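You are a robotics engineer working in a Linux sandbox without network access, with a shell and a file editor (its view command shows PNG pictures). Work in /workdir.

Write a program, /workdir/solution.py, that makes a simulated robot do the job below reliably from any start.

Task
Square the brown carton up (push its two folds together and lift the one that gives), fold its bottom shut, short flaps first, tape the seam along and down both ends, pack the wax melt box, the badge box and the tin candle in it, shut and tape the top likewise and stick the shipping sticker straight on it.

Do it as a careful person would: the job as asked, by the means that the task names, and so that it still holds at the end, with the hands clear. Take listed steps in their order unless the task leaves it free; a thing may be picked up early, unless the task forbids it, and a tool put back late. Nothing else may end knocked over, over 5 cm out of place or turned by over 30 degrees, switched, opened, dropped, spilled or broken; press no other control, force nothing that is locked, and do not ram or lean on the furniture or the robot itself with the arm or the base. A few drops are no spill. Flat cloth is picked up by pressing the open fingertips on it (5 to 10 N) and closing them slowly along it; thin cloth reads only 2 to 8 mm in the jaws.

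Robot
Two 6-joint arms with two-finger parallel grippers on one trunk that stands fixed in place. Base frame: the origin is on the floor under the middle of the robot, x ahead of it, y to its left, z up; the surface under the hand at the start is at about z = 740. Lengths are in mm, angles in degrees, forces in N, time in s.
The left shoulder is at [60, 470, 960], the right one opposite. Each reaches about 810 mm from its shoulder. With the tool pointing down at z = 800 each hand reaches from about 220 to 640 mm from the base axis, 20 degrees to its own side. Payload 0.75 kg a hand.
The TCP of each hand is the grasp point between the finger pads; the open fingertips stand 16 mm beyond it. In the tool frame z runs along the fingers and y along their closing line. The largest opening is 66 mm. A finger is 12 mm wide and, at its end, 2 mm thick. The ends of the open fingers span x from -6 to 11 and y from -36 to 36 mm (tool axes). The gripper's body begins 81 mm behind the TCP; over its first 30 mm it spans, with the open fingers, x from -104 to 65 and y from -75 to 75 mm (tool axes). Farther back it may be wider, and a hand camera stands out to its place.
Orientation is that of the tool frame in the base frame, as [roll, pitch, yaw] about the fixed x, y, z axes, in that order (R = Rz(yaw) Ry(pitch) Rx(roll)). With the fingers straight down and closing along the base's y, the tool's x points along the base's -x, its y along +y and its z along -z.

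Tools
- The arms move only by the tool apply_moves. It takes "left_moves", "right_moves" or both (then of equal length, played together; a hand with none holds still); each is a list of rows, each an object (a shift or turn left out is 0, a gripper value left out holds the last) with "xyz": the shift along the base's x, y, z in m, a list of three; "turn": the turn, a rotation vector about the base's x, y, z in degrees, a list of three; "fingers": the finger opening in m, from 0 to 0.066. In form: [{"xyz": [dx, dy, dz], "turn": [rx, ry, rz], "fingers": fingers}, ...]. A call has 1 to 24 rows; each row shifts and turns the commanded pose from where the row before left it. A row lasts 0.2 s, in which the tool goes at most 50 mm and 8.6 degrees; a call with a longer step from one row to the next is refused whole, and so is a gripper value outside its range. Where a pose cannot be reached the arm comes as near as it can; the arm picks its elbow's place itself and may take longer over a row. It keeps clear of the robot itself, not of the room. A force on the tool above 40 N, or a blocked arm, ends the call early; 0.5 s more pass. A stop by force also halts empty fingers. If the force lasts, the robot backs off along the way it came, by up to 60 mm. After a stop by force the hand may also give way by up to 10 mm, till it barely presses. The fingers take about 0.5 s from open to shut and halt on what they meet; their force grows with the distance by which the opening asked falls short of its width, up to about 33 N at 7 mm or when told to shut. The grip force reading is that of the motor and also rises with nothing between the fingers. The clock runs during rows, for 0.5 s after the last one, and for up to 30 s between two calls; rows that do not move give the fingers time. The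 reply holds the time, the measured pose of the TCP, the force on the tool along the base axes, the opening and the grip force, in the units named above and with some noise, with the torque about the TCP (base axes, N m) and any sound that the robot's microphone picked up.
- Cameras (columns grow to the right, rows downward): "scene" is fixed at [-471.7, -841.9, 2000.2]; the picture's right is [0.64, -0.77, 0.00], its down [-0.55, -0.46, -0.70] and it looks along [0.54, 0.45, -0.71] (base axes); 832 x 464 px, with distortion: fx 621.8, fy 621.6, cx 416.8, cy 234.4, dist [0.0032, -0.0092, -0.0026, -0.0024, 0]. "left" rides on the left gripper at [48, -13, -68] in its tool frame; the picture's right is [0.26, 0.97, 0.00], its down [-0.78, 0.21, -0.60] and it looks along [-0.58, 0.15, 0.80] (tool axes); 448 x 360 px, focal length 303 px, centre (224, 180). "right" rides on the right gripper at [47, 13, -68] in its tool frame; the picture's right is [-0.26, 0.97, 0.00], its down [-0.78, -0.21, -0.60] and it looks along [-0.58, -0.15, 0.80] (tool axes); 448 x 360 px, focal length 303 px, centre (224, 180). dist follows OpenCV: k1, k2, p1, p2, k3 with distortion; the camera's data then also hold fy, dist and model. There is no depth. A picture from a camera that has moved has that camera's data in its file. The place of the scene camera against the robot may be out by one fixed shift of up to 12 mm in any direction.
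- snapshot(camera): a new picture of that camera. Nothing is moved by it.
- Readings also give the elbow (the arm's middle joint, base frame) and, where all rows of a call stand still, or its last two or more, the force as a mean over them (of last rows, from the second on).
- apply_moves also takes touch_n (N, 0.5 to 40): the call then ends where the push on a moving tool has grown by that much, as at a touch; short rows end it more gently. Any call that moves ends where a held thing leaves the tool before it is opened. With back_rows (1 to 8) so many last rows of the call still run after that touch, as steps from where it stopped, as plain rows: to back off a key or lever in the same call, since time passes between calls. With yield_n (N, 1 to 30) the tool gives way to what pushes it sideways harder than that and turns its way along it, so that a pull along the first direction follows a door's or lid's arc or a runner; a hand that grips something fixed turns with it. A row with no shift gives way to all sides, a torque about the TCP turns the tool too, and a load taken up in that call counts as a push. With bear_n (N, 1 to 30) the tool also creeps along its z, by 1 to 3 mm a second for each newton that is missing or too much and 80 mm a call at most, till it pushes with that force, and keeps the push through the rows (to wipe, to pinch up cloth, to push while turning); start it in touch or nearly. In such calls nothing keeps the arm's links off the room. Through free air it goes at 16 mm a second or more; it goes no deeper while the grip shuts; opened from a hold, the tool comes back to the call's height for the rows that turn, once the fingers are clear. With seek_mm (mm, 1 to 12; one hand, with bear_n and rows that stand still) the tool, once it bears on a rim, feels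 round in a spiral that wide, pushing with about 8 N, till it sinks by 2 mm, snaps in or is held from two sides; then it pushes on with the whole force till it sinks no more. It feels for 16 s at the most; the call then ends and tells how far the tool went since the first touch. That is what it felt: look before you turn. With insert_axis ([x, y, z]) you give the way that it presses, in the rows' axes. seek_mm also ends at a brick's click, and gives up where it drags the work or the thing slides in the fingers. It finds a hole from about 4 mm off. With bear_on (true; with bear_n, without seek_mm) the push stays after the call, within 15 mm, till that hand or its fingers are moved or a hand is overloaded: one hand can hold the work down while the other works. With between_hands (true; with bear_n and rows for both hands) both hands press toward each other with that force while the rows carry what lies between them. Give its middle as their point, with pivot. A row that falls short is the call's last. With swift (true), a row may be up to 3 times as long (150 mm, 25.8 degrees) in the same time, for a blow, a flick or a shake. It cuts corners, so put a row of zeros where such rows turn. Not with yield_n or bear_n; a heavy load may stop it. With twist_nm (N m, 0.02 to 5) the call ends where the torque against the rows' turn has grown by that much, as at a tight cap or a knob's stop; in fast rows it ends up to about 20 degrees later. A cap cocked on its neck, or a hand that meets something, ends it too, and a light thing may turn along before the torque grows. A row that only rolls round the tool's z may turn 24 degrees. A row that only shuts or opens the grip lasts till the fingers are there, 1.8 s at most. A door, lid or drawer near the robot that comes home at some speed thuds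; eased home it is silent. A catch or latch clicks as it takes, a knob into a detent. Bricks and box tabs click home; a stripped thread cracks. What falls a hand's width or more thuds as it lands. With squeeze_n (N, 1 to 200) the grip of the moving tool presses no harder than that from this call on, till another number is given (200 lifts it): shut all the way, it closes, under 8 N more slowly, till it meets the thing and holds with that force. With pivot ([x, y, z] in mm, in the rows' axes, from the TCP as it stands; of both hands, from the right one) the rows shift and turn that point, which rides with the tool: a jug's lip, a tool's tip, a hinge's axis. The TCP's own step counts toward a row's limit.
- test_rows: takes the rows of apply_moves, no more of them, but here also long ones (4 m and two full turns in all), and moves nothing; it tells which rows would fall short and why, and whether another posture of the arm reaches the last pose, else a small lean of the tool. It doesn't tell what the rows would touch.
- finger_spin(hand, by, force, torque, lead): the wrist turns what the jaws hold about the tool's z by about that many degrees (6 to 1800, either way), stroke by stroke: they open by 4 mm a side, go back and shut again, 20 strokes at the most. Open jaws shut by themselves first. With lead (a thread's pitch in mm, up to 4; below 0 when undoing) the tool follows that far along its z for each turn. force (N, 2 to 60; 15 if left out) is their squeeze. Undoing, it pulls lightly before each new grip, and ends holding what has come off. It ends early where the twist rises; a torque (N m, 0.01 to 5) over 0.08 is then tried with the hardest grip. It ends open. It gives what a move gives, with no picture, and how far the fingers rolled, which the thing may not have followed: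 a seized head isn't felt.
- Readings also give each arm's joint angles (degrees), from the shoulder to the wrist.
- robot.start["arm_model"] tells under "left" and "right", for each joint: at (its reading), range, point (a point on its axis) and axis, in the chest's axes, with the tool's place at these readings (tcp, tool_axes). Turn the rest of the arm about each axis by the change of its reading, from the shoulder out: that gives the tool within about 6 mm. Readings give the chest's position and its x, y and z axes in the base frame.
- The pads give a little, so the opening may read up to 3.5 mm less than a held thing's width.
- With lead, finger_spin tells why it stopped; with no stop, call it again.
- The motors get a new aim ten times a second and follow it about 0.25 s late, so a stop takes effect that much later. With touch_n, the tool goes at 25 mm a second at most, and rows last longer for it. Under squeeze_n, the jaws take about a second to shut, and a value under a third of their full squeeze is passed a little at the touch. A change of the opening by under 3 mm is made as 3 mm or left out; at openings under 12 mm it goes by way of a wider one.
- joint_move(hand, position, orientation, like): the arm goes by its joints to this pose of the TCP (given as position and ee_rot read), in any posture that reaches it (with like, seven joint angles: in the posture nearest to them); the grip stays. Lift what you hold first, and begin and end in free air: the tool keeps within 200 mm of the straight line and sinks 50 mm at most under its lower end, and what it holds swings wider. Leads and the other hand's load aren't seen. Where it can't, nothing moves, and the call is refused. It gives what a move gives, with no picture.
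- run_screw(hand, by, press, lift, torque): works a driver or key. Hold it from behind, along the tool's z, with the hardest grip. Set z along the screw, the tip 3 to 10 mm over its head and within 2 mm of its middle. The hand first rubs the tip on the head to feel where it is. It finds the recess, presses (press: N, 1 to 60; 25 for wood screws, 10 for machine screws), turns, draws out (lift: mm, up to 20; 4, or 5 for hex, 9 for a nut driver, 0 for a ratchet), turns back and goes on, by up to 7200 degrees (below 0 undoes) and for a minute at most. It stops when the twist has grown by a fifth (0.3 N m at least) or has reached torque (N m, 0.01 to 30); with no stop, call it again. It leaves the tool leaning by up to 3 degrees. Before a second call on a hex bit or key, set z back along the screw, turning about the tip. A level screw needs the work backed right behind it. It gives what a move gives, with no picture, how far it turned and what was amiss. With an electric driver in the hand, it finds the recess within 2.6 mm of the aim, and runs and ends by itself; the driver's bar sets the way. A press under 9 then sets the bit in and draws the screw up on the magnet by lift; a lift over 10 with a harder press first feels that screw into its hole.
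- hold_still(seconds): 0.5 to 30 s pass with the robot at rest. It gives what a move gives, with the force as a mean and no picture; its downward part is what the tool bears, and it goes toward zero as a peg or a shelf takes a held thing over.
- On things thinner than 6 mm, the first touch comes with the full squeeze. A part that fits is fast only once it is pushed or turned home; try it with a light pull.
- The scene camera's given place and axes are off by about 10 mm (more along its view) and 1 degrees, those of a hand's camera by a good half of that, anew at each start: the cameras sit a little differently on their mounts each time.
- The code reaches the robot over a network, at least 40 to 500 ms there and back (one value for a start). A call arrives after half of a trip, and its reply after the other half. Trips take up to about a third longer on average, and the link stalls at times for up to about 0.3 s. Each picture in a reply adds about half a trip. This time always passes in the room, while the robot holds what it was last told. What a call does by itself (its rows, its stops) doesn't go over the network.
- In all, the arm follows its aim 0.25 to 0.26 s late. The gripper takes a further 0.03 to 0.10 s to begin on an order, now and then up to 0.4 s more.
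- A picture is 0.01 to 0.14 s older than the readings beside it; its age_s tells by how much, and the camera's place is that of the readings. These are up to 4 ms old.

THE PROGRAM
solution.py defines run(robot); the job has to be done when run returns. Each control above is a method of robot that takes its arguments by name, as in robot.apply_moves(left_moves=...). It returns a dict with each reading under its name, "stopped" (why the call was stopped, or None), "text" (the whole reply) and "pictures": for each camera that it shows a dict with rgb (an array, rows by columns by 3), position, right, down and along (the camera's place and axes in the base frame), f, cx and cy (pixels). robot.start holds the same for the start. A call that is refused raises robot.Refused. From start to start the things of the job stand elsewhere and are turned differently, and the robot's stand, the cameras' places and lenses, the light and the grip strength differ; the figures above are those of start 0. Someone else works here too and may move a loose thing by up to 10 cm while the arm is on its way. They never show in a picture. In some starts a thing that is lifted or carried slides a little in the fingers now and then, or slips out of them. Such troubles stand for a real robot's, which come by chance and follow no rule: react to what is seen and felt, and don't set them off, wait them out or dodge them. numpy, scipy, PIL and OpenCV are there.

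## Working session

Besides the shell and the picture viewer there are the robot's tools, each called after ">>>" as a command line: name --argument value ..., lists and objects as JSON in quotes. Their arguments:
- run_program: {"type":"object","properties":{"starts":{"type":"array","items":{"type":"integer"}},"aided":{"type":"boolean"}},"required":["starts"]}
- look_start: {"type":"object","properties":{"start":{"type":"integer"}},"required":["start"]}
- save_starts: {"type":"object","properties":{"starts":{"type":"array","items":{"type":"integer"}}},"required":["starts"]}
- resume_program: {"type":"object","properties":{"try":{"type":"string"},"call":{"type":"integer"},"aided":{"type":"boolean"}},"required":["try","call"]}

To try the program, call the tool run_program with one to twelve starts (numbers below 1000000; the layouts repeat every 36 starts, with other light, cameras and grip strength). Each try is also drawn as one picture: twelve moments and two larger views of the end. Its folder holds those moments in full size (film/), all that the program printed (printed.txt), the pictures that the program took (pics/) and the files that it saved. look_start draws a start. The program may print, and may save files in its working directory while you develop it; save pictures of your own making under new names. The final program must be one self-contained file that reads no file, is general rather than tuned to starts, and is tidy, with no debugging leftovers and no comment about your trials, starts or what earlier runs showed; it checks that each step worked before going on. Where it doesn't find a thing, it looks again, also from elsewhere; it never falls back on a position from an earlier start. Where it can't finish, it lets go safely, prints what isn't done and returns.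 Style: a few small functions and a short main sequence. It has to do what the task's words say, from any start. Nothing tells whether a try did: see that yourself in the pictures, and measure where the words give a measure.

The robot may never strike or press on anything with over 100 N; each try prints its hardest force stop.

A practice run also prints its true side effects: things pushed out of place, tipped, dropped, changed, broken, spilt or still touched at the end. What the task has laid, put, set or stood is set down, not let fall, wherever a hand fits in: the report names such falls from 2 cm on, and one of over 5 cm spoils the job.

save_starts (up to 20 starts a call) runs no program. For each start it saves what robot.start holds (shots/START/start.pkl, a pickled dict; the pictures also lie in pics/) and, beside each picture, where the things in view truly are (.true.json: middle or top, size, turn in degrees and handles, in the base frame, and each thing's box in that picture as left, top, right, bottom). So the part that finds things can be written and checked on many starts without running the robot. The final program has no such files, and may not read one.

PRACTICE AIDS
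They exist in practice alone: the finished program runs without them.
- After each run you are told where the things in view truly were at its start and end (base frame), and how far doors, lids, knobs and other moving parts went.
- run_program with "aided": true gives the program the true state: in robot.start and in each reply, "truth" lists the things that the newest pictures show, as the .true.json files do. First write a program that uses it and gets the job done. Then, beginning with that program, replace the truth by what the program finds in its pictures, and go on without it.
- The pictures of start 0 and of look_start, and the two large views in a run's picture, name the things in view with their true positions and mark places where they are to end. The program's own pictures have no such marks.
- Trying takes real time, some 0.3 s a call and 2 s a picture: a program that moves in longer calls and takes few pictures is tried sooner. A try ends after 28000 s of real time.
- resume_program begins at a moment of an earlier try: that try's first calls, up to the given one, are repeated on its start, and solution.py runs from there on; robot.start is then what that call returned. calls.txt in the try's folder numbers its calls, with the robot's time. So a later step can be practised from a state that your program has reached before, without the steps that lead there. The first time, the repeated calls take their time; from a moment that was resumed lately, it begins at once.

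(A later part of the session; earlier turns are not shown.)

```bash
cd /workdir; cat src/p5_job.py src/p6_goods.py
```

```text
# ---------------------------------------------------------------- looking

def look(rig, arm, eye, target, rolls=range(0, 360, 20)):
    """Aims the arm's camera from eye at target, with the nearest of the rolls; gives its picture, if it can."""
    level = frame(target - eye, np.cross(target - eye, UP))
    cameras = [Pose(eye, level @ rotation(roll * UP) @ rotation(-6 * X)) for roll in rolls]
    poses = [camera.carry(arm.mount.inverse()) for camera in cameras]
    options = [q for pose in poses for q in arm.postures(pose) if arm.follow([pose], q)[0] > 8]
    if not options:
        return []
    rig.jump(arm, min(options, key=lambda q: abs(q - arm.q).max()))
    return [rig.view(arm)]


def look_over_table(rig, x=340):
    views = []
    for arm, y in zip(rig.arms[:1] * 2 + rig.arms[1:] * 2, (30, 280, -220, -520)):
        views += look(rig, arm, vec(x, y, 1130), vec(420, y, TABLE))
    return views + [rig.view()]


def find_leaflet(rig):
    views = [rig.view()]
    for aside, aim in ((420, -150), (250, -150), (300, 50), (300, -350)):
        for arm in rig.arms:
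            views += look(rig, arm, vec(300, aside * arm.side - 100, 1150), vec(700, aim, 850), [0])
        with suppress(Trouble):
            spots = calibrate(rig, views)
            if len(spots) > 10:
                return views, np.median(spots, axis=0)
    raise Trouble("there is no print in view to calibrate the cameras on")


def survey(rig):
    """Calibrates the arms and cameras on the leaflet's print; gives pictures of the whole table."""
    views, leaflet = find_leaflet(rig)
    for arm in rig.arms:
        for back, aside, height, roll in ((380, 60, 1100, 0), (400, 130, 1200, 90), (330, 200, 1060, 180),
                                          (380, 100, 1030, 270), (300, 260, 1130, 45), (420, 220, 1090, -70)):
            eye = vec(max(leaflet[0] - back, 280), np.clip(leaflet[1], -200, 0) + aside * arm.side, height)
            views += look(rig, arm, eye, leaflet, [roll - 20, roll, roll + 20])
        views += look(rig, arm, arm.home + 100 * UP, vec(400, -100, TABLE))
    table = look_over_table(rig)
    calibrate(rig, views + table)
    for arm in (None, *rig.arms):
        own = [view for view in views + table if view.arm is arm]
        rig.table_tones[arm] = table_tone(own)
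        if arm:
            arm.finger_mask = np.float32(cv2.blur(np.min([paint(view)["dark"] for view in own], axis=0), (7, 7)) > .15)
    return table + [view for view in views if view.arm and view.camera.R[2, 2] < -.6]


class Job:
    """The robot and what it knows of the things on the table."""

    def __init__(self, robot):
        self.rig = Rig(robot)
        self.goods = (Thing("wax melt box", ("yellow",), (100, 52, 32)),
                      Thing("badge box", ("pink", "rose"), (75, 50, 28)),
                      Thing("tin candle", ("teal",), (54, 54, 36), 45, {0: [drum(15 * UP, 27, 6)]}))
        self.gun = Thing("tape gun", ("red",), (306, 125, 58), 360, GUN_FACES)
        sticker = block(vec(-26, 0, 37.5), (114, 76, .2))
        self.feeder = Thing("sticker", ("white",), (118, 120, 75), 180, {0: [sticker]},
                            [sticker, block(ZERO, (118, 120, 75))])
        self.packed, self.carton, self.guesses, self.views, self.gun_place = [], None, [], [], None

    def obstacles(self, but):
        """What a hand must keep clear of when it takes one of the goods."""
        things = [thing for thing in (self.feeder, *self.goods) if thing is not but and thing not in self.packed]
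        solids = [solid for thing in things for solid in placed(thing.pose, thing.solids)]
        return cKDTree(cloud(solids + self.carton.parts() + [ROBOT_FRONT]))

    def room(self, slabs):
        """How far the slabs keep from the label feeder and the tape gun."""
        solids = [solid for thing in (self.feeder, self.gun) for solid in placed(thing.pose, thing.solids)]
        return gap(cKDTree(cloud(solids)), slabs)

    def clear_place(self, places, sweep):
        """The first of the places where there is room for what sweep(place) takes up."""
        return choose(places, lambda place: self.room(sweep(place)), 14)

    def find(self, thing):
        """Looks for a thing where it was last seen, then all over the table."""
        rig, place = self.rig, thing.pose and thing.pose.p
        if thing.pose:
            arm = rig.left if place[1] > -100 else rig.right
            eye = place + (arm.home - place) * min(1, 130 / norm((arm.home - place)[:2]))
            if thing.locate(look(rig, arm, vec(min(eye[0], 430), eye[1], 1110), place) + [rig.view()]):
                return
        if not any(thing.locate(look_over_table(rig, x)) for x in (340, 270, 400)):
            raise Trouble(f"the {thing.name} is nowhere to be seen")

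    def expect(self, *outcomes):
        """Tells what the carton will be like if the coming moves work."""
        self.guesses = [*outcomes, self.carton]

    def see_carton(self):
        """The carton as it is now; it is looked at again if the hands have been at it."""
        rig = self.rig
        for eye_x in (340, 260, 420) if self.guesses else ():
            target = self.guesses[0].pose.p
            self.views = [view for arm in rig.arms for view in look(rig, arm, vec(eye_x, arm.home[1] + 40 * arm.side, 1130), target)]
            self.views.append(rig.view())
            carton, quality = fit_carton(self.views, self.guesses)
            if quality < .6:
                x, y, _ = spot(self.views, ("card",), carton.pose.p[2] - TABLE, 150)
                shifted = [guess.put((x, y, guess.angle + turn)) for guess in self.guesses for turn in (0, -40, 40, 90)]
                carton, quality = fit_carton(self.views, shifted)
            if quality >= .6:
                self.carton, self.guesses = carton, []
                break
        if self.guesses:
            raise Trouble("the carton is not in a state that is recognised")
        return self.carton

    def check_carton(self, views):
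        self.expect()
        carton, quality = fit_carton(views, [self.carton])
        if quality < .4 or not carton.is_at(self.carton[:3], 14, 7):
            raise Trouble("the carton has been moved")

    def approach(self, paths, outcome):
        """Takes the hands to the start of their paths and makes sure that the carton has stayed meanwhile."""
        self.expect()
        self.rig.enter(paths)
        self.check_carton([self.rig.view(arm) for arm in (None, *paths)])
        self.expect(outcome)

    def repeat(self, step, *args, tries=4):
        """Runs a step, which looks first and tells if all is as it should be already, until it does tell so."""
        trouble = "it did not work"
        for _ in range(tries + 1):
            try:
                if step(self, *args):
                    return
            except Trouble as error:
                trouble = error
                self.rig.back_off(*self.rig.arms)
        raise Trouble(trouble)


def find_everything(job):
    views = survey(job.rig)
    for thing in (*job.goods, job.gun, job.feeder):
        if not thing.locate(views):
            job.find(thing)
    job.gun_place = job.gun.pose
    for x in (270, 400, None):
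        job.carton, quality = find_flat_carton(views)
        if quality > .6:
            return
        views = x and look_over_table(job.rig, x)
    raise Trouble("the carton is nowhere to be seen")


# ---------------------------------------------------------------- the goods

PACKING = {  # its place along the seam and above the floor, the hand's lean, and the grip's offset to the leaning side
    "wax melt box": (46, 0, 18, 24), "badge box": (-48, 0, 7, -26), "tin candle": (2, 32, 16, 0)}
PARKING = [(x, y) for y in range(185, 400, 35) for x in range(265, 520 if y > 310 else 450, 35)]
HANDING_OVER = [(x, y) for y in (0, 50, -50) for x in (310, 370, 260)]


def carrying_path(good, start, turn, lean, offset, way, tilt=0):
    """From above the good to above the end of the way, whose x axes point to the side that the hand leans to."""
    grasp = Pose((offset - 10 * sind(lean)) * X + (good.size[2] / 2 - 14) * UP, rotation(tilt * X) @ frame(leaning(X, lean), X))
    pick = start.carry(Pose(ZERO, rotation(turn * UP))).carry(grasp)
    way = [pose.carry(grasp) for pose in way]
    over = pick.moved(max(100, way[0].p[2] - pick.p[2] - 20) * UP)
    return [pick.moved(100 * UP).opened(OPEN), pick, over, *way]


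def packed_pose(good, carton):
    along, height = PACKING[good.name][:2]
    return on_table(*carton.at(along, 0, 0)[:2], carton.angle + 180, 2 * BOARD + height + good.size[2] / 2)


def packing_paths(good, start, carton):
    along, height, lean, offset = PACKING[good.name]
    end = packed_pose(good, carton)
    inside = end.moved(-10 * (along > 20) * carton.u)
    over = inside.moved((185 - height) * UP)
    way = [over.moved(170 * Y), over, inside.moved(30 * UP), end.moved(12 * UP), end.moved(-1.5 * UP)]
    return [carrying_path(good, start, turn, lean, offset, way) for turn in range(0, 360, good.period)]


def leeway(arm, path, obstacles, tight=None):
    """The lesser of the hand's room at the pick, or at the tight poses, and the arm's ease along the path."""
    room = min(gap(obstacles, placed(pose, HAND_PARTS)) for pose in tight or path[1:2])
    return min(room, arm.best_posture(path)[0]) if room > 4 else room - 50


def carry(job, arm, good, path):
    rig, before = job.rig, good.pose
    rig.enter({arm: path})
    if not good.locate([rig.view(arm), rig.view()]):
        raise Trouble(f"the {good.name} has been moved")
    shift, turn = good.pose.p - before.p, norm(rotvec(good.pose.R @ before.R.T))
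    if norm(shift) > 12 or turn > 7 and good.period > 90:
        raise Trouble(f"the {good.name} has been moved")
    rig.go(arm, path[1].moved(shift + 40 * UP), free=True)
    rig.go(arm, path[1].moved(shift), step=15)
    rig.take_hold(arm, good.size[1], squeeze=12)
    try:
        rig.go(arm, *path[2:-2], step=25, free=True)
        rig.check_hold(arm, good.size[1])
    except Trouble:
        if arm.opening > 15:
            rig.retrace(arm, path[1:-2])
        raise
    rig.strive(arm, *path[-2:], step=6)
    rig.grip(arm, good.size[1] + 10)
    rig.go(arm, *path[-2:2:-1], step=25)
    rig.leave(arm)


def parking_ways(job, good, obstacles):
    """The left hand parks the good; or else the right hand passes it on, or one of them first brings it nearer."""
    left, right = job.rig.arms

    def way(arm, end, turn, lean, tilt=0):
        return arm, end, carrying_path(good, good.pose, turn, lean, 0, [end.moved(z * UP) for z in (100, 12, -1.5)], tilt)

    def roomy(end):
        return gap(obstacles, placed(end, good.solids)) > 25

    for arm, places in ((left, PARKING), (right, HANDING_OVER)):
        ends = [good.lying(x, y, side) for x, y in sorted(places, key=lambda xy: norm(good.pose.p[:2] - xy))
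                for side in (180, 135 * arm.side, 90 * arm.side)]
        fitting = (end for end in ends if roomy(end) and (arm is right or readiness(job, good, end, obstacles) >= 10))
        ends = list(itertools.islice(fitting, 4))
        for lean, tilt in ((0, 0), (15, 0), (30, 0), (45, 0), (0, 13), (0, -13)):
            yield from (way(arm, end, turn, lean, tilt) for end in ends for turn in range(0, 360, good.period))
    for skew, arm, distance in itertools.product((0, 20, -20), (left, right), (120, 80, 170)):
        x, y, _ = good.pose.p + distance * heading(bearing(arm.shoulder - good.pose.p))
        for turn, lean in itertools.product(range(skew, 340, good.period), (15, 30, 45, 60)):
            end = good.lying(x, y, bearing(good.pose.R[:, 0]) + turn)
            if x > 240 and roomy(end):
                yield way(arm, end, turn, lean)


def readiness(job, good, pose, obstacles):
    carton = Carton(*PACKING_PLACES[0], stance="upright")
    return max(leeway(job.rig.left, path, obstacles) for path in packing_paths(good, pose, carton))


def park(job, good):
    """Puts it out of the carton's way, where the left hand can take it later."""
    job.find(good)
    obstacles = job.obstacles(but=good)
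    if good.pose.p[1] > (160 if job.carton.stance == "lying" else 0) and readiness(job, good, good.pose, obstacles) >= 7:
        return True
    arm, end, path = choose(parking_ways(job, good, obstacles), lambda way: leeway(way[0], way[2], obstacles, way[2][1::4]), 8)
    carry(job, arm, good, path)
    good.pose = end


def is_packed(job, good):
    carton = job.carton
    views = look(job.rig, job.rig.left, carton.at(-25, 0, 240), carton.pose.p)
    inside = packed_pose(good, carton)
    numbers, quality = best_fit(lambda n: placed(nudge(inside, vec(*n[:2], 0, 0, 0, n[2])), good.faces[0]), [ZERO],
                                (20, 20, 20), views, good.colours)
    return quality > .3


def pack(job, good):
    left = job.rig.left
    if good in job.packed:
        if is_packed(job, good):
            return True
        job.packed.remove(good)
    job.repeat(drag, PACKING_PLACES)
    job.repeat(park, good)
    obstacles = job.obstacles(but=good)
    path = choose(packing_paths(good, good.pose, job.carton), lambda path: leeway(left, path, obstacles), 12)
    job.packed.append(good)
    job.expect()
    carry(job, left, good, path)
```

```bash
cd /workdir; cat src/p7_carton.py src/p9_main.py; cat tools/dev.py
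```

```text
# ---------------------------------------------------------------- erecting the carton

SETTING_TIME = 15
DEEPEST = {"inverted": 150, "upright": 143}
SQUARING_PLACES = [(375 - 5 * k, -280 - 11 * k, -90) for k in range(8)]
STANDING_PLACES = [(345 - 10 * k, -120 - 5 * k, -62) for k in range(4)]
PACKING_PLACES = [(315 - x, -60 - y, -62) for y in (0, 10, 20, 30) for x in (0, 12)]
SEALING_PLACES = [(372 - k, -110 - 12 * k, -3) for k in range(6)]


def slide_flat(job):
    """Draws the flat carton, under two pressing fingertips, to where both hands reach its folds."""
    rig, arm, carton = job.rig, job.rig.right, job.see_carton()

    def sheared(place):
        return Carton(place[0], place[1] + 128, place[2], 135).parts()

    place = job.clear_place(SQUARING_PLACES, sheared)
    if carton.skew > 45 or carton.is_at(place, 14, 5):
        return True
    aside = [carton.put((max(carton.x, 410), place[1], carton.angle))] if abs(wrap(carton.angle - place[2])) > 40 else []

    def path_at(along, across):
        way = [Pose(c.at(along, across, 6), frame(-UP, -c.w), OPEN) for c in [carton, *aside, carton.put(place)]]
        return [way[0].moved(above), *way, way[-1].moved(above)]

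    above = (80 + 150 * sind(carton.skew)) * UP
    path = arm.easiest([path_at(30, -20), path_at(80, -40), path_at(125, -40)])
    job.approach({arm: path}, carton.put(place))
    rig.go(arm, path[1].moved(10 * UP), step=20, free=carton.skew < 8)
    rig.touch_table([arm])
    level = (arm.pose.p[2] - path[1].p[2]) * UP
    rig.go(arm, *[pose.moved(level).pushing(-9 * UP) for pose in path[1:-1]], step=20, turn=5)
    rig.go(arm, path[-2].moved(level), path[-1])
    rig.leave(arm)


def seat_on_folds(job, carton):
    """Sets the shut fingertips against both folds, each at the height of its crease, and pushes them together."""
    rig, (left, right), u = job.rig, job.rig.arms, carton.u
    corner = carton.at(-105 - 75 * cosd(carton.skew), 0, 0)
    folds = {left: corner - u, right: corner + 361 * u}
    rise = {left: 1.9 * UP, right: 6.5 * UP + 150 * (slope(u, carton.skew) - slope(u, 2)) * (carton.skew > 8)}

    def path_at(arm, lean):
        beside = Pose(folds[arm] - 13 * arm.side * u, frame(leaning(-arm.side * u, lean), arm.side * carton.w), 0)
        return [beside.moved(80 * UP).opened(OPEN), beside.moved(10 * UP)]

    paths = {arm: arm.easiest([path_at(arm, lean) for lean in (28, 32, 36)]) for arm in rig.arms}
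    job.approach(paths, carton.squared())
    job.guesses += [carton.squared(60), carton.squared(25)]
    rig.move({arm: [path[0].opened(0)] * 2 + path[1:] for arm, path in paths.items()}, free=True)
    heights = rig.touch_table(rig.arms)
    seats = {arm: Pose(folds[arm] + (heights[arm] - TABLE) * UP + rise[arm], arm.goal.R) for arm in rig.arms}
    trim = {arm: ZERO for arm in rig.arms}
    for _ in range(4):
        rig.move({arm: [seat.moved(-16 * arm.side * u + 8 * UP), seat.moved(-8 * arm.side * u + trim[arm]),
                        seat.moved(trim[arm]).pushing(3 * arm.side * u)] for arm, seat in seats.items()}, step=5)
        errors = {arm: seat.p[2] - arm.pose.p[2] for arm, seat in seats.items()}
        if max(map(abs, errors.values())) < .8:
            break
        trim = {arm: trim[arm] + .7 * errors[arm] * UP for arm in rig.arms}
    seats = {arm: seat._replace(p=arm.pose.p) for arm, seat in seats.items()}
    rig.move({arm: [seat.pushing(np.interp(carton.skew, (8, 35), (19, 8)) * arm.side * u)] for arm, seat in seats.items()})
    return seats[left], seats[right]


def seat_on_roof(job, carton):
    """For a carton that is nearly square: the left fingertips back its lower fold, the right ones press on its roof."""
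    rig, (left, right), u, shear = job.rig, job.rig.arms, carton.u, 75 * cosd(carton.skew)
    stop = Pose(carton.at(-109 - shear, 0, 7), frame(leaning(-u, 41), carton.w), 0)
    seat = Pose(carton.at(70 + shear, 0, 150 * sind(carton.skew) + 2 * BOARD), frame(-UP, -carton.w), 0)
    paths = {left: [stop.moved(-40 * u + 90 * UP).opened(OPEN), stop.moved(-15 * u)],
             right: [seat.moved(80 * UP).opened(OPEN), seat.moved(15 * UP)]}
    job.approach(paths, carton.squared())
    rig.move({arm: [path[0].opened(0)] * 4 + path[1:] for arm, path in paths.items()}, free=True)
    rig.move({left: [stop], right: [seat.pushing(-5 * UP)]}, step=5)
    return stop._replace(p=left.pose.p), seat._replace(p=right.pose.p)


def square_up(job):
    """Lifts the fold that gives while pushing both together, and on past square, since the creases spring back.

    The left hand backs the carton as long as there is room for it; then the right one presses it to the table.
    """
    if job.see_carton().skew > 82:
        return True
    job.repeat(slide_flat)
    rig, (left, right), carton = job.rig, job.rig.arms, job.carton
    stop, seat = (seat_on_folds if carton.skew < 60 else seat_on_roof)(job, carton)
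    u, first = carton.u, carton.skew if carton.skew > 8 else 2
    pivot, length = seat.moved(-150 * slope(u, first)), 150
    ducked = stop._replace(R=frame(leaning(-u, 41), carton.w))
    for angle in [a for a in (6, 10, 16, *range(24, 113, 8), 122, 132) if a > first]:
        push = (np.interp(angle, (2, 35, 95, 130), (0, 2.5, 2.5, 5)) * slope(u, angle + 90)
                - np.interp(angle, (8, 35, 65, 85, 96, 104, 112, 130), (20, 12, 10, 16, 13, 8, 6, 4)) * slope(u, angle))
        paths = {right: [pivot.moved(length * slope(u, angle)).pushing(push)]}
        if angle < 90:
            paths[left] = [stop.towards(ducked, np.interp(angle, (30, 70), (0, 1))).pushing(-(push @ u) * u)]
        elif left.goal.p[2] < TABLE + 50:
            rig.go(left, ducked, ducked.moved(-8 * u + 10 * UP), ducked.moved(-20 * u + 60 * UP), ducked.moved(-90 * u + 180 * UP))
        rig.move(paths, step=6)
        length -= .6 * right.lag @ slope(u, angle)
        if abs(length - 150) > 12:
            raise Trouble("the fold did not give")
    rig.wait(SETTING_TIME)
    rig.go(right, *[pivot.moved((length + 3) * slope(u, angle)) for angle in (125, 112, 100, 88, 76)], step=8)
    rig.go(right, right.goal.moved(40 * u + 40 * UP))
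    rig.leave(left, right)


def stand_on_end(job):
    """Pinches the bottom flap of the lying carton's roof and swings the carton up, to stand on its top flaps."""
    rig, arm, carton = job.rig, job.rig.left, job.see_carton()
    if carton.stance == "inverted":
        return True
    place = job.clear_place(STANDING_PLACES, lambda place: Carton(*place, stance="inverted").parts())
    depth = 75 * sind(carton.skew) + BOARD / 2
    fingers = frame(vec(sind(50), 0, -cosd(50)), -X)

    def swing(part, lift):
        x, y, angle = carton[:3] + part * (vec(*place) - carton[:3])
        tilt = 90 * part
        body = on_table(x, y, angle, 126 * sind(tilt) + (depth + BOARD / 2) * cosd(tilt) + lift)
        pinch = vec(75 * cosd(carton.skew) - 28, depth + 6 * min(1, 5 * part), 102)
        return body.carry(Pose(ZERO, rotation((90 - tilt) * X))).carry(Pose(pinch, rotation(-max(7, 25 - tilt) * X) @ fingers))

    way = [swing(part, 20 * min(1, 3 * part)) for part in np.linspace(0, 1, 10)] + [swing(1, -1)]
    before = way[0].moved(-55 * way[0].R[:, 2]).opened(60)
    job.approach({arm: [before.moved(70 * UP), before, *way]}, Carton(*place, stance="inverted"))
    rig.go(arm, before, free=True)
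    rig.go(arm, way[0].opened(40), step=15)
    rig.take_hold(arm, BOARD)
    rig.go(arm, *way[1:-1], step=20, turn=6)
    rig.go(arm, way[-1], step=5)
    rig.grip(arm, 28)
    rig.go(arm, way[-1].moved(60 * UP), step=20)
    rig.leave(arm)


# ---------------------------------------------------------------- the flaps

def on_flap(carton, out, angle, radius, distance):
    """A point that far from the hinge and off the outer face of the upper flap on one side, bent in by the angle."""
    long = abs(out @ carton.w) > .5
    hinge = carton.pose.p + (HALF_WIDTH * out + LONG_HINGE * UP if long else HALF_LENGTH * out + SHORT_HINGE * UP)
    return hinge + radius * slope(out, angle + 90) + distance * slope(out, angle)


def drag(job, places):
    """Takes the carton by its right long flap and draws it to the first of the places that is clear."""
    rig, arm, carton = job.rig, job.rig.right, job.see_carton()
    place = job.clear_place(places, lambda place: carton.put(place).parts())
    if carton.is_at(place, 12, 4):
        return True
    stops = [carton.put(carton[:3] + part * (vec(*place) - carton[:3])) for part in np.linspace(0, 1, 5)]
    for k in (1, 2, 3):
        shifts = [(*stops[k].at(0, -aside, 0)[:2], stops[k].angle) for aside in (0, 10, 20, 30)]
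        stops[k] = carton.put(job.clear_place(shifts, lambda place: carton.put(place).parts()))

    def path_with(tilt, side):
        way = [Pose(on_flap(c, -c.w, c.right, 52, 0) + 1.5 * tilt * c.u,
                    frame(-slope(-c.w, c.right + 90) * cosd(tilt) - c.u * sind(tilt), side * c.u)) for c in stops]
        return [way[0].moved(-60 * way[0].R[:, 2]).opened(50), *way, way[-1].moved(-50 * way[-1].R[:, 2])]

    path = arm.easiest(path_with(tilt, side) for tilt in (0, 20, 35) for side in (-1, 1))
    job.approach({arm: path}, carton.put(place))
    rig.go(arm, path[1], step=20, free=True)
    rig.take_hold(arm, BOARD)
    rig.go(arm, *[pose.moved(3 * UP) for pose in path[1:-1]], path[-2], step=15, turn=5)
    rig.grip(arm, 40)
    rig.go(arm, path[-1], step=20)
    rig.leave(arm)


def bend(job, sides, first, last, stance, rolls, outcome):
    """Bends two opposite flaps at once, each with shut fingertips, and holds them till the creases have set.

    stance(angle) gives the fingertips' distance from the hinge and the hand's lean.
    """
    rig, carton, way = job.rig, job.carton, np.sign(last - first)
    angles = np.linspace(first, last, int(abs(last - first) / 11) + 2)
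    back = np.linspace(last, first + .3 * (last - first), 6)

    def path_with(out, roll, lower):
        def tip(angle, distance):
            radius, lean = stance(angle)
            axes = frame(leaning(out, lean + lower), -out) @ rotation(roll * UP)
            return Pose(on_flap(carton, out, angle, radius, way * distance), axes, 0)

        return [tip(first, 26).moved(70 * UP).opened(OPEN), tip(first, 26), *[tip(angle, 5) for angle in angles],
                *[tip(angle, 8) for angle in back], tip(back[-1], 8).moved(80 * UP)]

    paths = {arm: arm.easiest(path_with(out, roll, lower) for lower in (0, 5, 10) for roll in rolls)
             for arm, out in sides.items()}
    job.approach(paths, outcome)
    rig.move({arm: [path[0].opened(0)] * 3 + path[1:2] for arm, path in paths.items()}, step=25, free=True)
    if max(norm(arm.lag) for arm in sides) > 9:
        raise Trouble("a hand has landed on the carton")
    extra = {arm: 0 for arm in sides}
    for k in [*range(len(angles)), len(angles) - 1]:
        inward = {arm: -way * slope(out, angles[k]) for arm, out in sides.items()}
        push = min(7, abs(angles[k] - first) / 2)
        rig.move({arm: [paths[arm][2 + k].pushing((push + extra[arm]) * inward[arm])] for arm in sides}, step=8)
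        lags = {arm: arm.lag @ inward[arm] for arm in sides}
        extra = {arm: np.clip(extra[arm] + .3 * lags[arm], -4, 7) for arm in sides}
        if max(lags.values()) > 14:
            raise Trouble("a flap is jammed")
    rig.wait(SETTING_TIME)
    rig.move({arm: path[2 + len(angles):] for arm, path in paths.items()}, step=10)
    rig.leave(*sides)


def fold_short_flaps(job):
    """They go well past level, to spring back to about level; the hands are rolled to fit between the long flaps."""
    carton = job.see_carton()
    bend(job, {job.rig.left: -carton.u, job.rig.right: carton.u}, 0, DEEPEST[carton.stance],
         lambda angle: (np.interp(angle, (40, 80), (55, 42)), np.interp(angle, (70, 140), (35, 6))), (50, -50),
         carton._replace(near=88, far=88))
    return True


def fold_long_flaps(job):
    carton = job.see_carton()
    bend(job, {arm: arm.side * carton.w for arm in job.rig.arms}, min(carton.left, carton.right), 88,
         lambda angle: (58, max(35, 14 - angle)), (0, 25, -25), carton._replace(left=52, right=52))


def shut_flaps(job, places):
    """Folds the short flaps at one of the places, then the long ones where they can be taped."""
    carton = job.see_carton()
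    if min(carton.left, carton.right) > 44:
        return True
    if max(carton.left, carton.right) < 30:
        job.repeat(drag, places)
        job.repeat(fold_short_flaps)
    job.repeat(drag, SEALING_PLACES)
    fold_long_flaps(job)


# ---------------------------------------------------------------- the job

def clear_the_bench(job):
    job.repeat(slide_gun, GUN_PARKING)
    for good in sorted(job.goods, key=lambda good: norm(good.pose.p - job.rig.left.shoulder)):
        job.repeat(park, good)


def erect(job):
    job.repeat(square_up)


def stand(job):
    job.repeat(stand_on_end)


def shut_bottom(job):
    job.repeat(shut_flaps, STANDING_PLACES)


def tape_bottom(job):
    job.repeat(tape, tries=2)


def flip(job):
    job.repeat(turn_over)


def flare(job):
    job.repeat(open_out)


def fill(job):
    for good in job.goods:
        job.repeat(pack, good)


def shut_top(job):
    job.repeat(shut_flaps, PACKING_PLACES)


def tape_top(job):
    job.repeat(tape, tries=2)


def gun_back(job):
    job.repeat(slide_gun, job.gun_place)


def sticker(job):
    job.repeat(label)


STEPS = [find_everything, clear_the_bench, erect, stand, shut_bottom, tape_bottom, flip, flare, fill, shut_top, tape_top, gun_back, sticker]

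# ================================================================ DEV
import pickle, base64, time, traceback, sys
np.set_printoptions(precision=1, suppress=True, linewidth=220)
_LOG=None; SHOTS=[]; TRUTH={}; CALLS=[0]; STATES={}
def log(*a):
    global _LOG
    if _LOG is None: _LOG=open('log.txt','w')
    print(*a,file=_LOG,flush=True)
class Spy:
    def __init__(s,r): s.r=r; s.start=r.start; s.Refused=r.Refused; s.last=r.start; s.note(r.start)
    def note(s,r):
        s.truth={t['name'].replace('brown carton ',''):t for t in r.get('truth') or []}; TRUTH.update(s.truth)
    def __getattr__(s,n):
        if n.startswith('__'): raise AttributeError(n)
        def f(**k):
            try: r=getattr(s.r,n)(**k)
            except s.Refused as e: log('      ! REFUSED',n,str(e)[:120]); raise
            CALLS[0]+=1; s.note(r)
            if n!='snapshot': s.last=r
            s.extra=[l for l in r['text'].split('\n') if not l.startswith(('left_','right_','chest','time','stops so')) and 'joints allow' not in l]
            if n!='snapshot' and s.extra: log('      !',' | '.join(s.extra)[:200])
            return r
        return f
def _caller(n=1):
    f=sys._getframe(2); names=[]
    while f and len(names)<n:
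        if f.f_code.co_name not in('go','grip','move','_move','<lambda>','<listcomp>','<genexpr>','run','look','_view'): names.append(f.f_code.co_name)
        f=f.f_back
    return '<'.join(names)
I=lambda v:' '.join(str(int(round(x))) for x in v)
F1=lambda v:' '.join('%.1f'%x for x in v)
_m=Rig.move
def _move(s,paths,*a,**k):
    try: _m(s,paths,*a,**k)
    finally:
        for arm in paths: log(f'[{CALLS[0]}]',_caller(),arm.name[0],F1(arm.pose.p),'e',F1(-arm.lag),'F',I(arm.force),'P',I(arm.goal.push),('Mz %.2f roller '%(arm.pose.R[:,2]@arm.torque)+I(on_carton(arm.pose.p+arm.pose.R@arm.tool)) if arm.weight else ''),'op',arm.opening,'q',I(arm.q))
Rig.move=_move
_j=Rig.jump
def _jump(s,arm,q,*a,**k):
    _j(s,arm,q,*a,**k); log(f'[{CALLS[0]}] jump',arm.name[0],I(arm.pose.p),'q',I(arm.q))
Rig.jump=_jump
def _view(s,arm=None):
    name=arm.name if arm else 'scene'; pic=s.robot.snapshot(camera=name)['pictures'][name]; v=View(s,arm,pic); v.truth=dict(s.robot.truth); v.n=CALLS[0]
    cv2.imwrite(f'v{v.n:03d}_{name}.png',pic['rgb'][...,::-1])
    SHOTS.append(dict(n=v.n,cam=name,pic={k:x for k,x in pic.items() if k!='rgb'},q=v.q,truth=v.truth,by=_caller(2),opening=arm.opening if arm else None,poses=[(a.pose.p,a.pose.R) for a in s.arms]))
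    pickle.dump(dict(shots=SHOTS,cal=[(a.offsets,a.shift,tuple(a.mount[:2]),tuple(a.given_mount[:2])) for a in s.arms],scene=s.scene_error,
        tones={(a.name if a else 'scene'):t for a,t in s.table_tones.items()},fingers=[None if a.finger_mask is None else np.packbits(a.finger_mask>0) for a in s.arms]),open('shots.pkl','wb'))
    return v
Rig.view=_view
def true_carton(T):
    ths=[T[n]['now'] if n!='back wall' else 180-T[n]['now'] for n in ('left wall','right wall','back wall') if n in T]
    if not ths: return None
    th=ths[0]; e=vec(cosd(th),0,sind(th)); H=[vec(-105,0,0),vec(105,0,0),vec(105,0,0)+150*e,vec(-105,0,0)+150*e]; M=[];W=[]; fl={}
    for k,n in enumerate(['front','right','back','left']):
        d=unit(H[(k+1)%4]-H[k]); c=(H[k]+H[(k+1)%4])/2+1.75*np.cross([0,1,0],d); key='brown carton' if k==0 else n+' wall'
        if key in T: M.append(c); W.append(T[key]['centre'])
        for end,sg in (('top',1),('bottom',-1)):
            t=T.get(f'{n} {end} flap')
            if t: M.append(c+sg*vec(0,(51,47)[k%2],0)); W.append(t['pivot']); fl[n[0]+end[0]]=round(t['now'])
    if len(M)<3: return None
    M=np.array(M);W=np.array(W); R=Rotation.align_vectors(W-W.mean(0),M-M.mean(0))[0].as_matrix(); c=W.mean(0)-R@M.mean(0)+R@(75*e)
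    return f"{F1(c)} az {bearing(R[:,0]):.1f} uz {R[2,0]:.2f} vz {R[2,1]:.2f} th {th:.0f} "+' '.join(f'{k}={v}' for k,v in fl.items())
def union(views):
    T={}
    for v in views: T.update(v.truth)
    return T
_fc=fit_carton
def fit_carton(views,guesses,*a,**k):
    t=time.time(); c,q=_fc(views,guesses,*a,**k)
    log(f'  ## [{CALLS[0]}] {_caller()} {c.stance} {F1(c[:4])} flaps {I(c[4:8])} q {q:.2f} ({time.time()-t:.0f}s) | true',true_carton(union(views))); return c,q
QS=[]; _bf=best_fit
def best_fit(*a,**k):
    r=_bf(*a,**k); QS.append(r[1]); return r
_loc=Thing.locate
def _locate(s,views,*a,**k):
    QS.clear()
    ok=_loc(s,views,*a,**k); t=union(views).get({'tape gun':'red tape gun','sticker':'label feeder'}.get(s.name,s.name))
    log(f'  ## [{CALLS[0]}] {_caller()} {s.name}',F1([*s.pose.p[:2],bearing(s.pose.R[:,0])]) if ok else 'NOT FOUND',F1(10*np.array(QS[-2:])),'| true',t and (t['centre'],t['yaw'],t['tilt'])); return ok
Thing.locate=_locate
_ti=Trouble.__init__
def _tinit(s,*a): _ti(s,*a); log('  ## TROUBLE',*a)
Trouble.__init__=_tinit
JOB=None
def on_carton(p): c=JOB.carton; d=p-c.at(0,0,0); return vec(d@c.u,d@c.w,d[2])
def true_gun(t,Rg):
    hv=np.array(t['handles'][0])-t['centre']
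    def f(x):
        R=rotation(x)@Rg
        return np.r_[R@vec(-89,-17,0)-hv,np.degrees(np.arccos(R[2,2]))-t['tilt'],x*.1]
    R=rotation(least_squares(f,np.zeros(3)).x)@Rg
    return t['centre']+R@ROLLER,R
_sh=see_hold
def see_hold(job):
    n=len(SHOTS); P=job.rig.right.pose; h=hold=slipped(0,SWIVEL)
    try: h=_sh(job); return h
    finally:
        T={}
        for s in SHOTS[n:]: T.update(s['truth'])
        g0,g1=P.carry(hold.inverse()),P.carry(h.inverse()); t=T.get('red tape gun')
        log('  ## hold: roller nominal',F1(on_carton(g0.p+g0.R@ROLLER)),'fit',F1(on_carton(g1.p+g1.R@ROLLER)),'raw',F1(FITS[-2][0]) if len(FITS[-2][0])==5 else '',[round(f[1],2) for f in FITS if len(f[0])==5][-1:],'true',t and (F1(on_carton(true_gun(t,g0.R)[0])),F1(rotvec(g0.R.T@true_gun(t,g0.R)[1]))))
FITS=[]; _fit=fit
def fit(*a,**k):
    r=_fit(*a,**k); FITS.append(r); return r
_it=is_taped
def is_taped(job):
    r=_it(job); log('  ## taped',r); return r
_st=shows_tape
def shows_tape(*a):
    r=_st(*a); log('  ## shows',''.join(str(int(x)) for x in r),''.join(str(int(x)) for x in sum(_st(*a[:-1],t/10)*1 for t in range(1,10)))); return r
_ip=is_packed
def is_packed(job,good):
    r=_ip(job,good); t=SHOTS[-1]['truth'].get(good.name); log('  ## packed',good.name,r,'q %.2f'%QS[-1],'true',t and (I(on_carton(vec(*t['centre']))),round(t['yaw']-job.carton.angle),t['tilt'])); return r
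_so=sticker_on
def sticker_on(job):
    r=_so(job); t=union(job.views).get('shipping sticker'); log('  ## sticker',r,'q %.2f'%QS[-1],'true',t and (I(on_carton(vec(*t['centre']))),round(t['yaw']-job.carton.angle),t['tilt'])); return r
def enc(o,job):
    if isinstance(o,(Pose,Carton)): return ('@',type(o).__name__,[enc(x,job) for x in o])
    if isinstance(o,Thing): return ('@','thing',o.name)
    if isinstance(o,Arm): return ('@','arm',o.name)
    if isinstance(o,View): return None
    if isinstance(o,list): return [enc(x,job) for x in o]
    if isinstance(o,dict): return ('@','dict',[(enc(k,job),enc(v,job)) for k,v in o.items()])
    if isinstance(o,np.ndarray) and o.size>10000: return ('@','mask',np.packbits(o>0))
    return o
def dec(o,job):
    if isinstance(o,list): return [dec(x,job) for x in o]
    if isinstance(o,tuple) and o and isinstance(o[0],str) and o[0]=='@':
        k,v=o[1:]
        if k=='thing': return [t for t in things(job) if t.name==v][0]
        if k=='arm': return getattr(job.rig,v)
        if k=='dict': return {dec(a,job):dec(b,job) for a,b in v}
        if k=='mask': return np.float32(np.unpackbits(v).reshape(360,448))
        return globals()[k](*[dec(x,job) for x in v])
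    return o
things=lambda job:(*job.goods,job.gun,job.feeder)
def objs(job): return [job,job.rig,*job.rig.arms,*things(job)]
SKIP={'rig','robot','goods','gun','feeder','left','right','arms','views','home','parts','solids','colours','size','period'}
def save(job,name):
    import zlib
    STATES[name]=(CALLS[0],base64.b64encode(zlib.compress(pickle.dumps([{k:enc(v,job) for k,v in o.__dict__.items() if k not in SKIP} for o in objs(job)]))).decode())
    pickle.dump(STATES,open('states.pkl','wb'))
def restore(job):
    import zlib
    CALLS[0]=STATE[0]
    for o,d in zip(objs(job),pickle.loads(zlib.decompress(base64.b64decode(STATE[1])))): o.__dict__.update({k:dec(v,job) for k,v in d.items()})
def begin(robot):
    spy=Spy(robot)
    if STATE: spy.start=dict(spy.start,pictures={h:dict(position=[0,0,0],along=[0,0,1],right=[1,0,0]) for h in('left','right')})
    global JOB
    job=JOB=Job(spy)
    if STATE: restore(job)
    return job
def run(robot):
    job=begin(robot); names=[f.__name__ for f in STEPS]; t0=time.time()
    for step in STEPS[names.index(FIRST) if FIRST else 0:names.index(LAST)+1 if LAST else None]:
        save(job,step.__name__); log(f'==== {step.__name__} call {CALLS[0]} real {time.time()-t0:.0f} sim {job.rig.robot.last["time"]}')
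        try: step(job)
        except Exception: log('==== FAILED',traceback.format_exc()[-700:]); print('FAILED',step.__name__)
        else: continue
        if step.__name__ not in('fill','tape_top','gun_back') and not(step.__name__=='tape_bottom' and not job.guesses and seam_is_taped(job,job.carton).mean()>.7): return
    save(job,'end'); log(f'==== end call {CALLS[0]} real {time.time()-t0:.0f} sim {job.rig.robot.last["time"]}')
```

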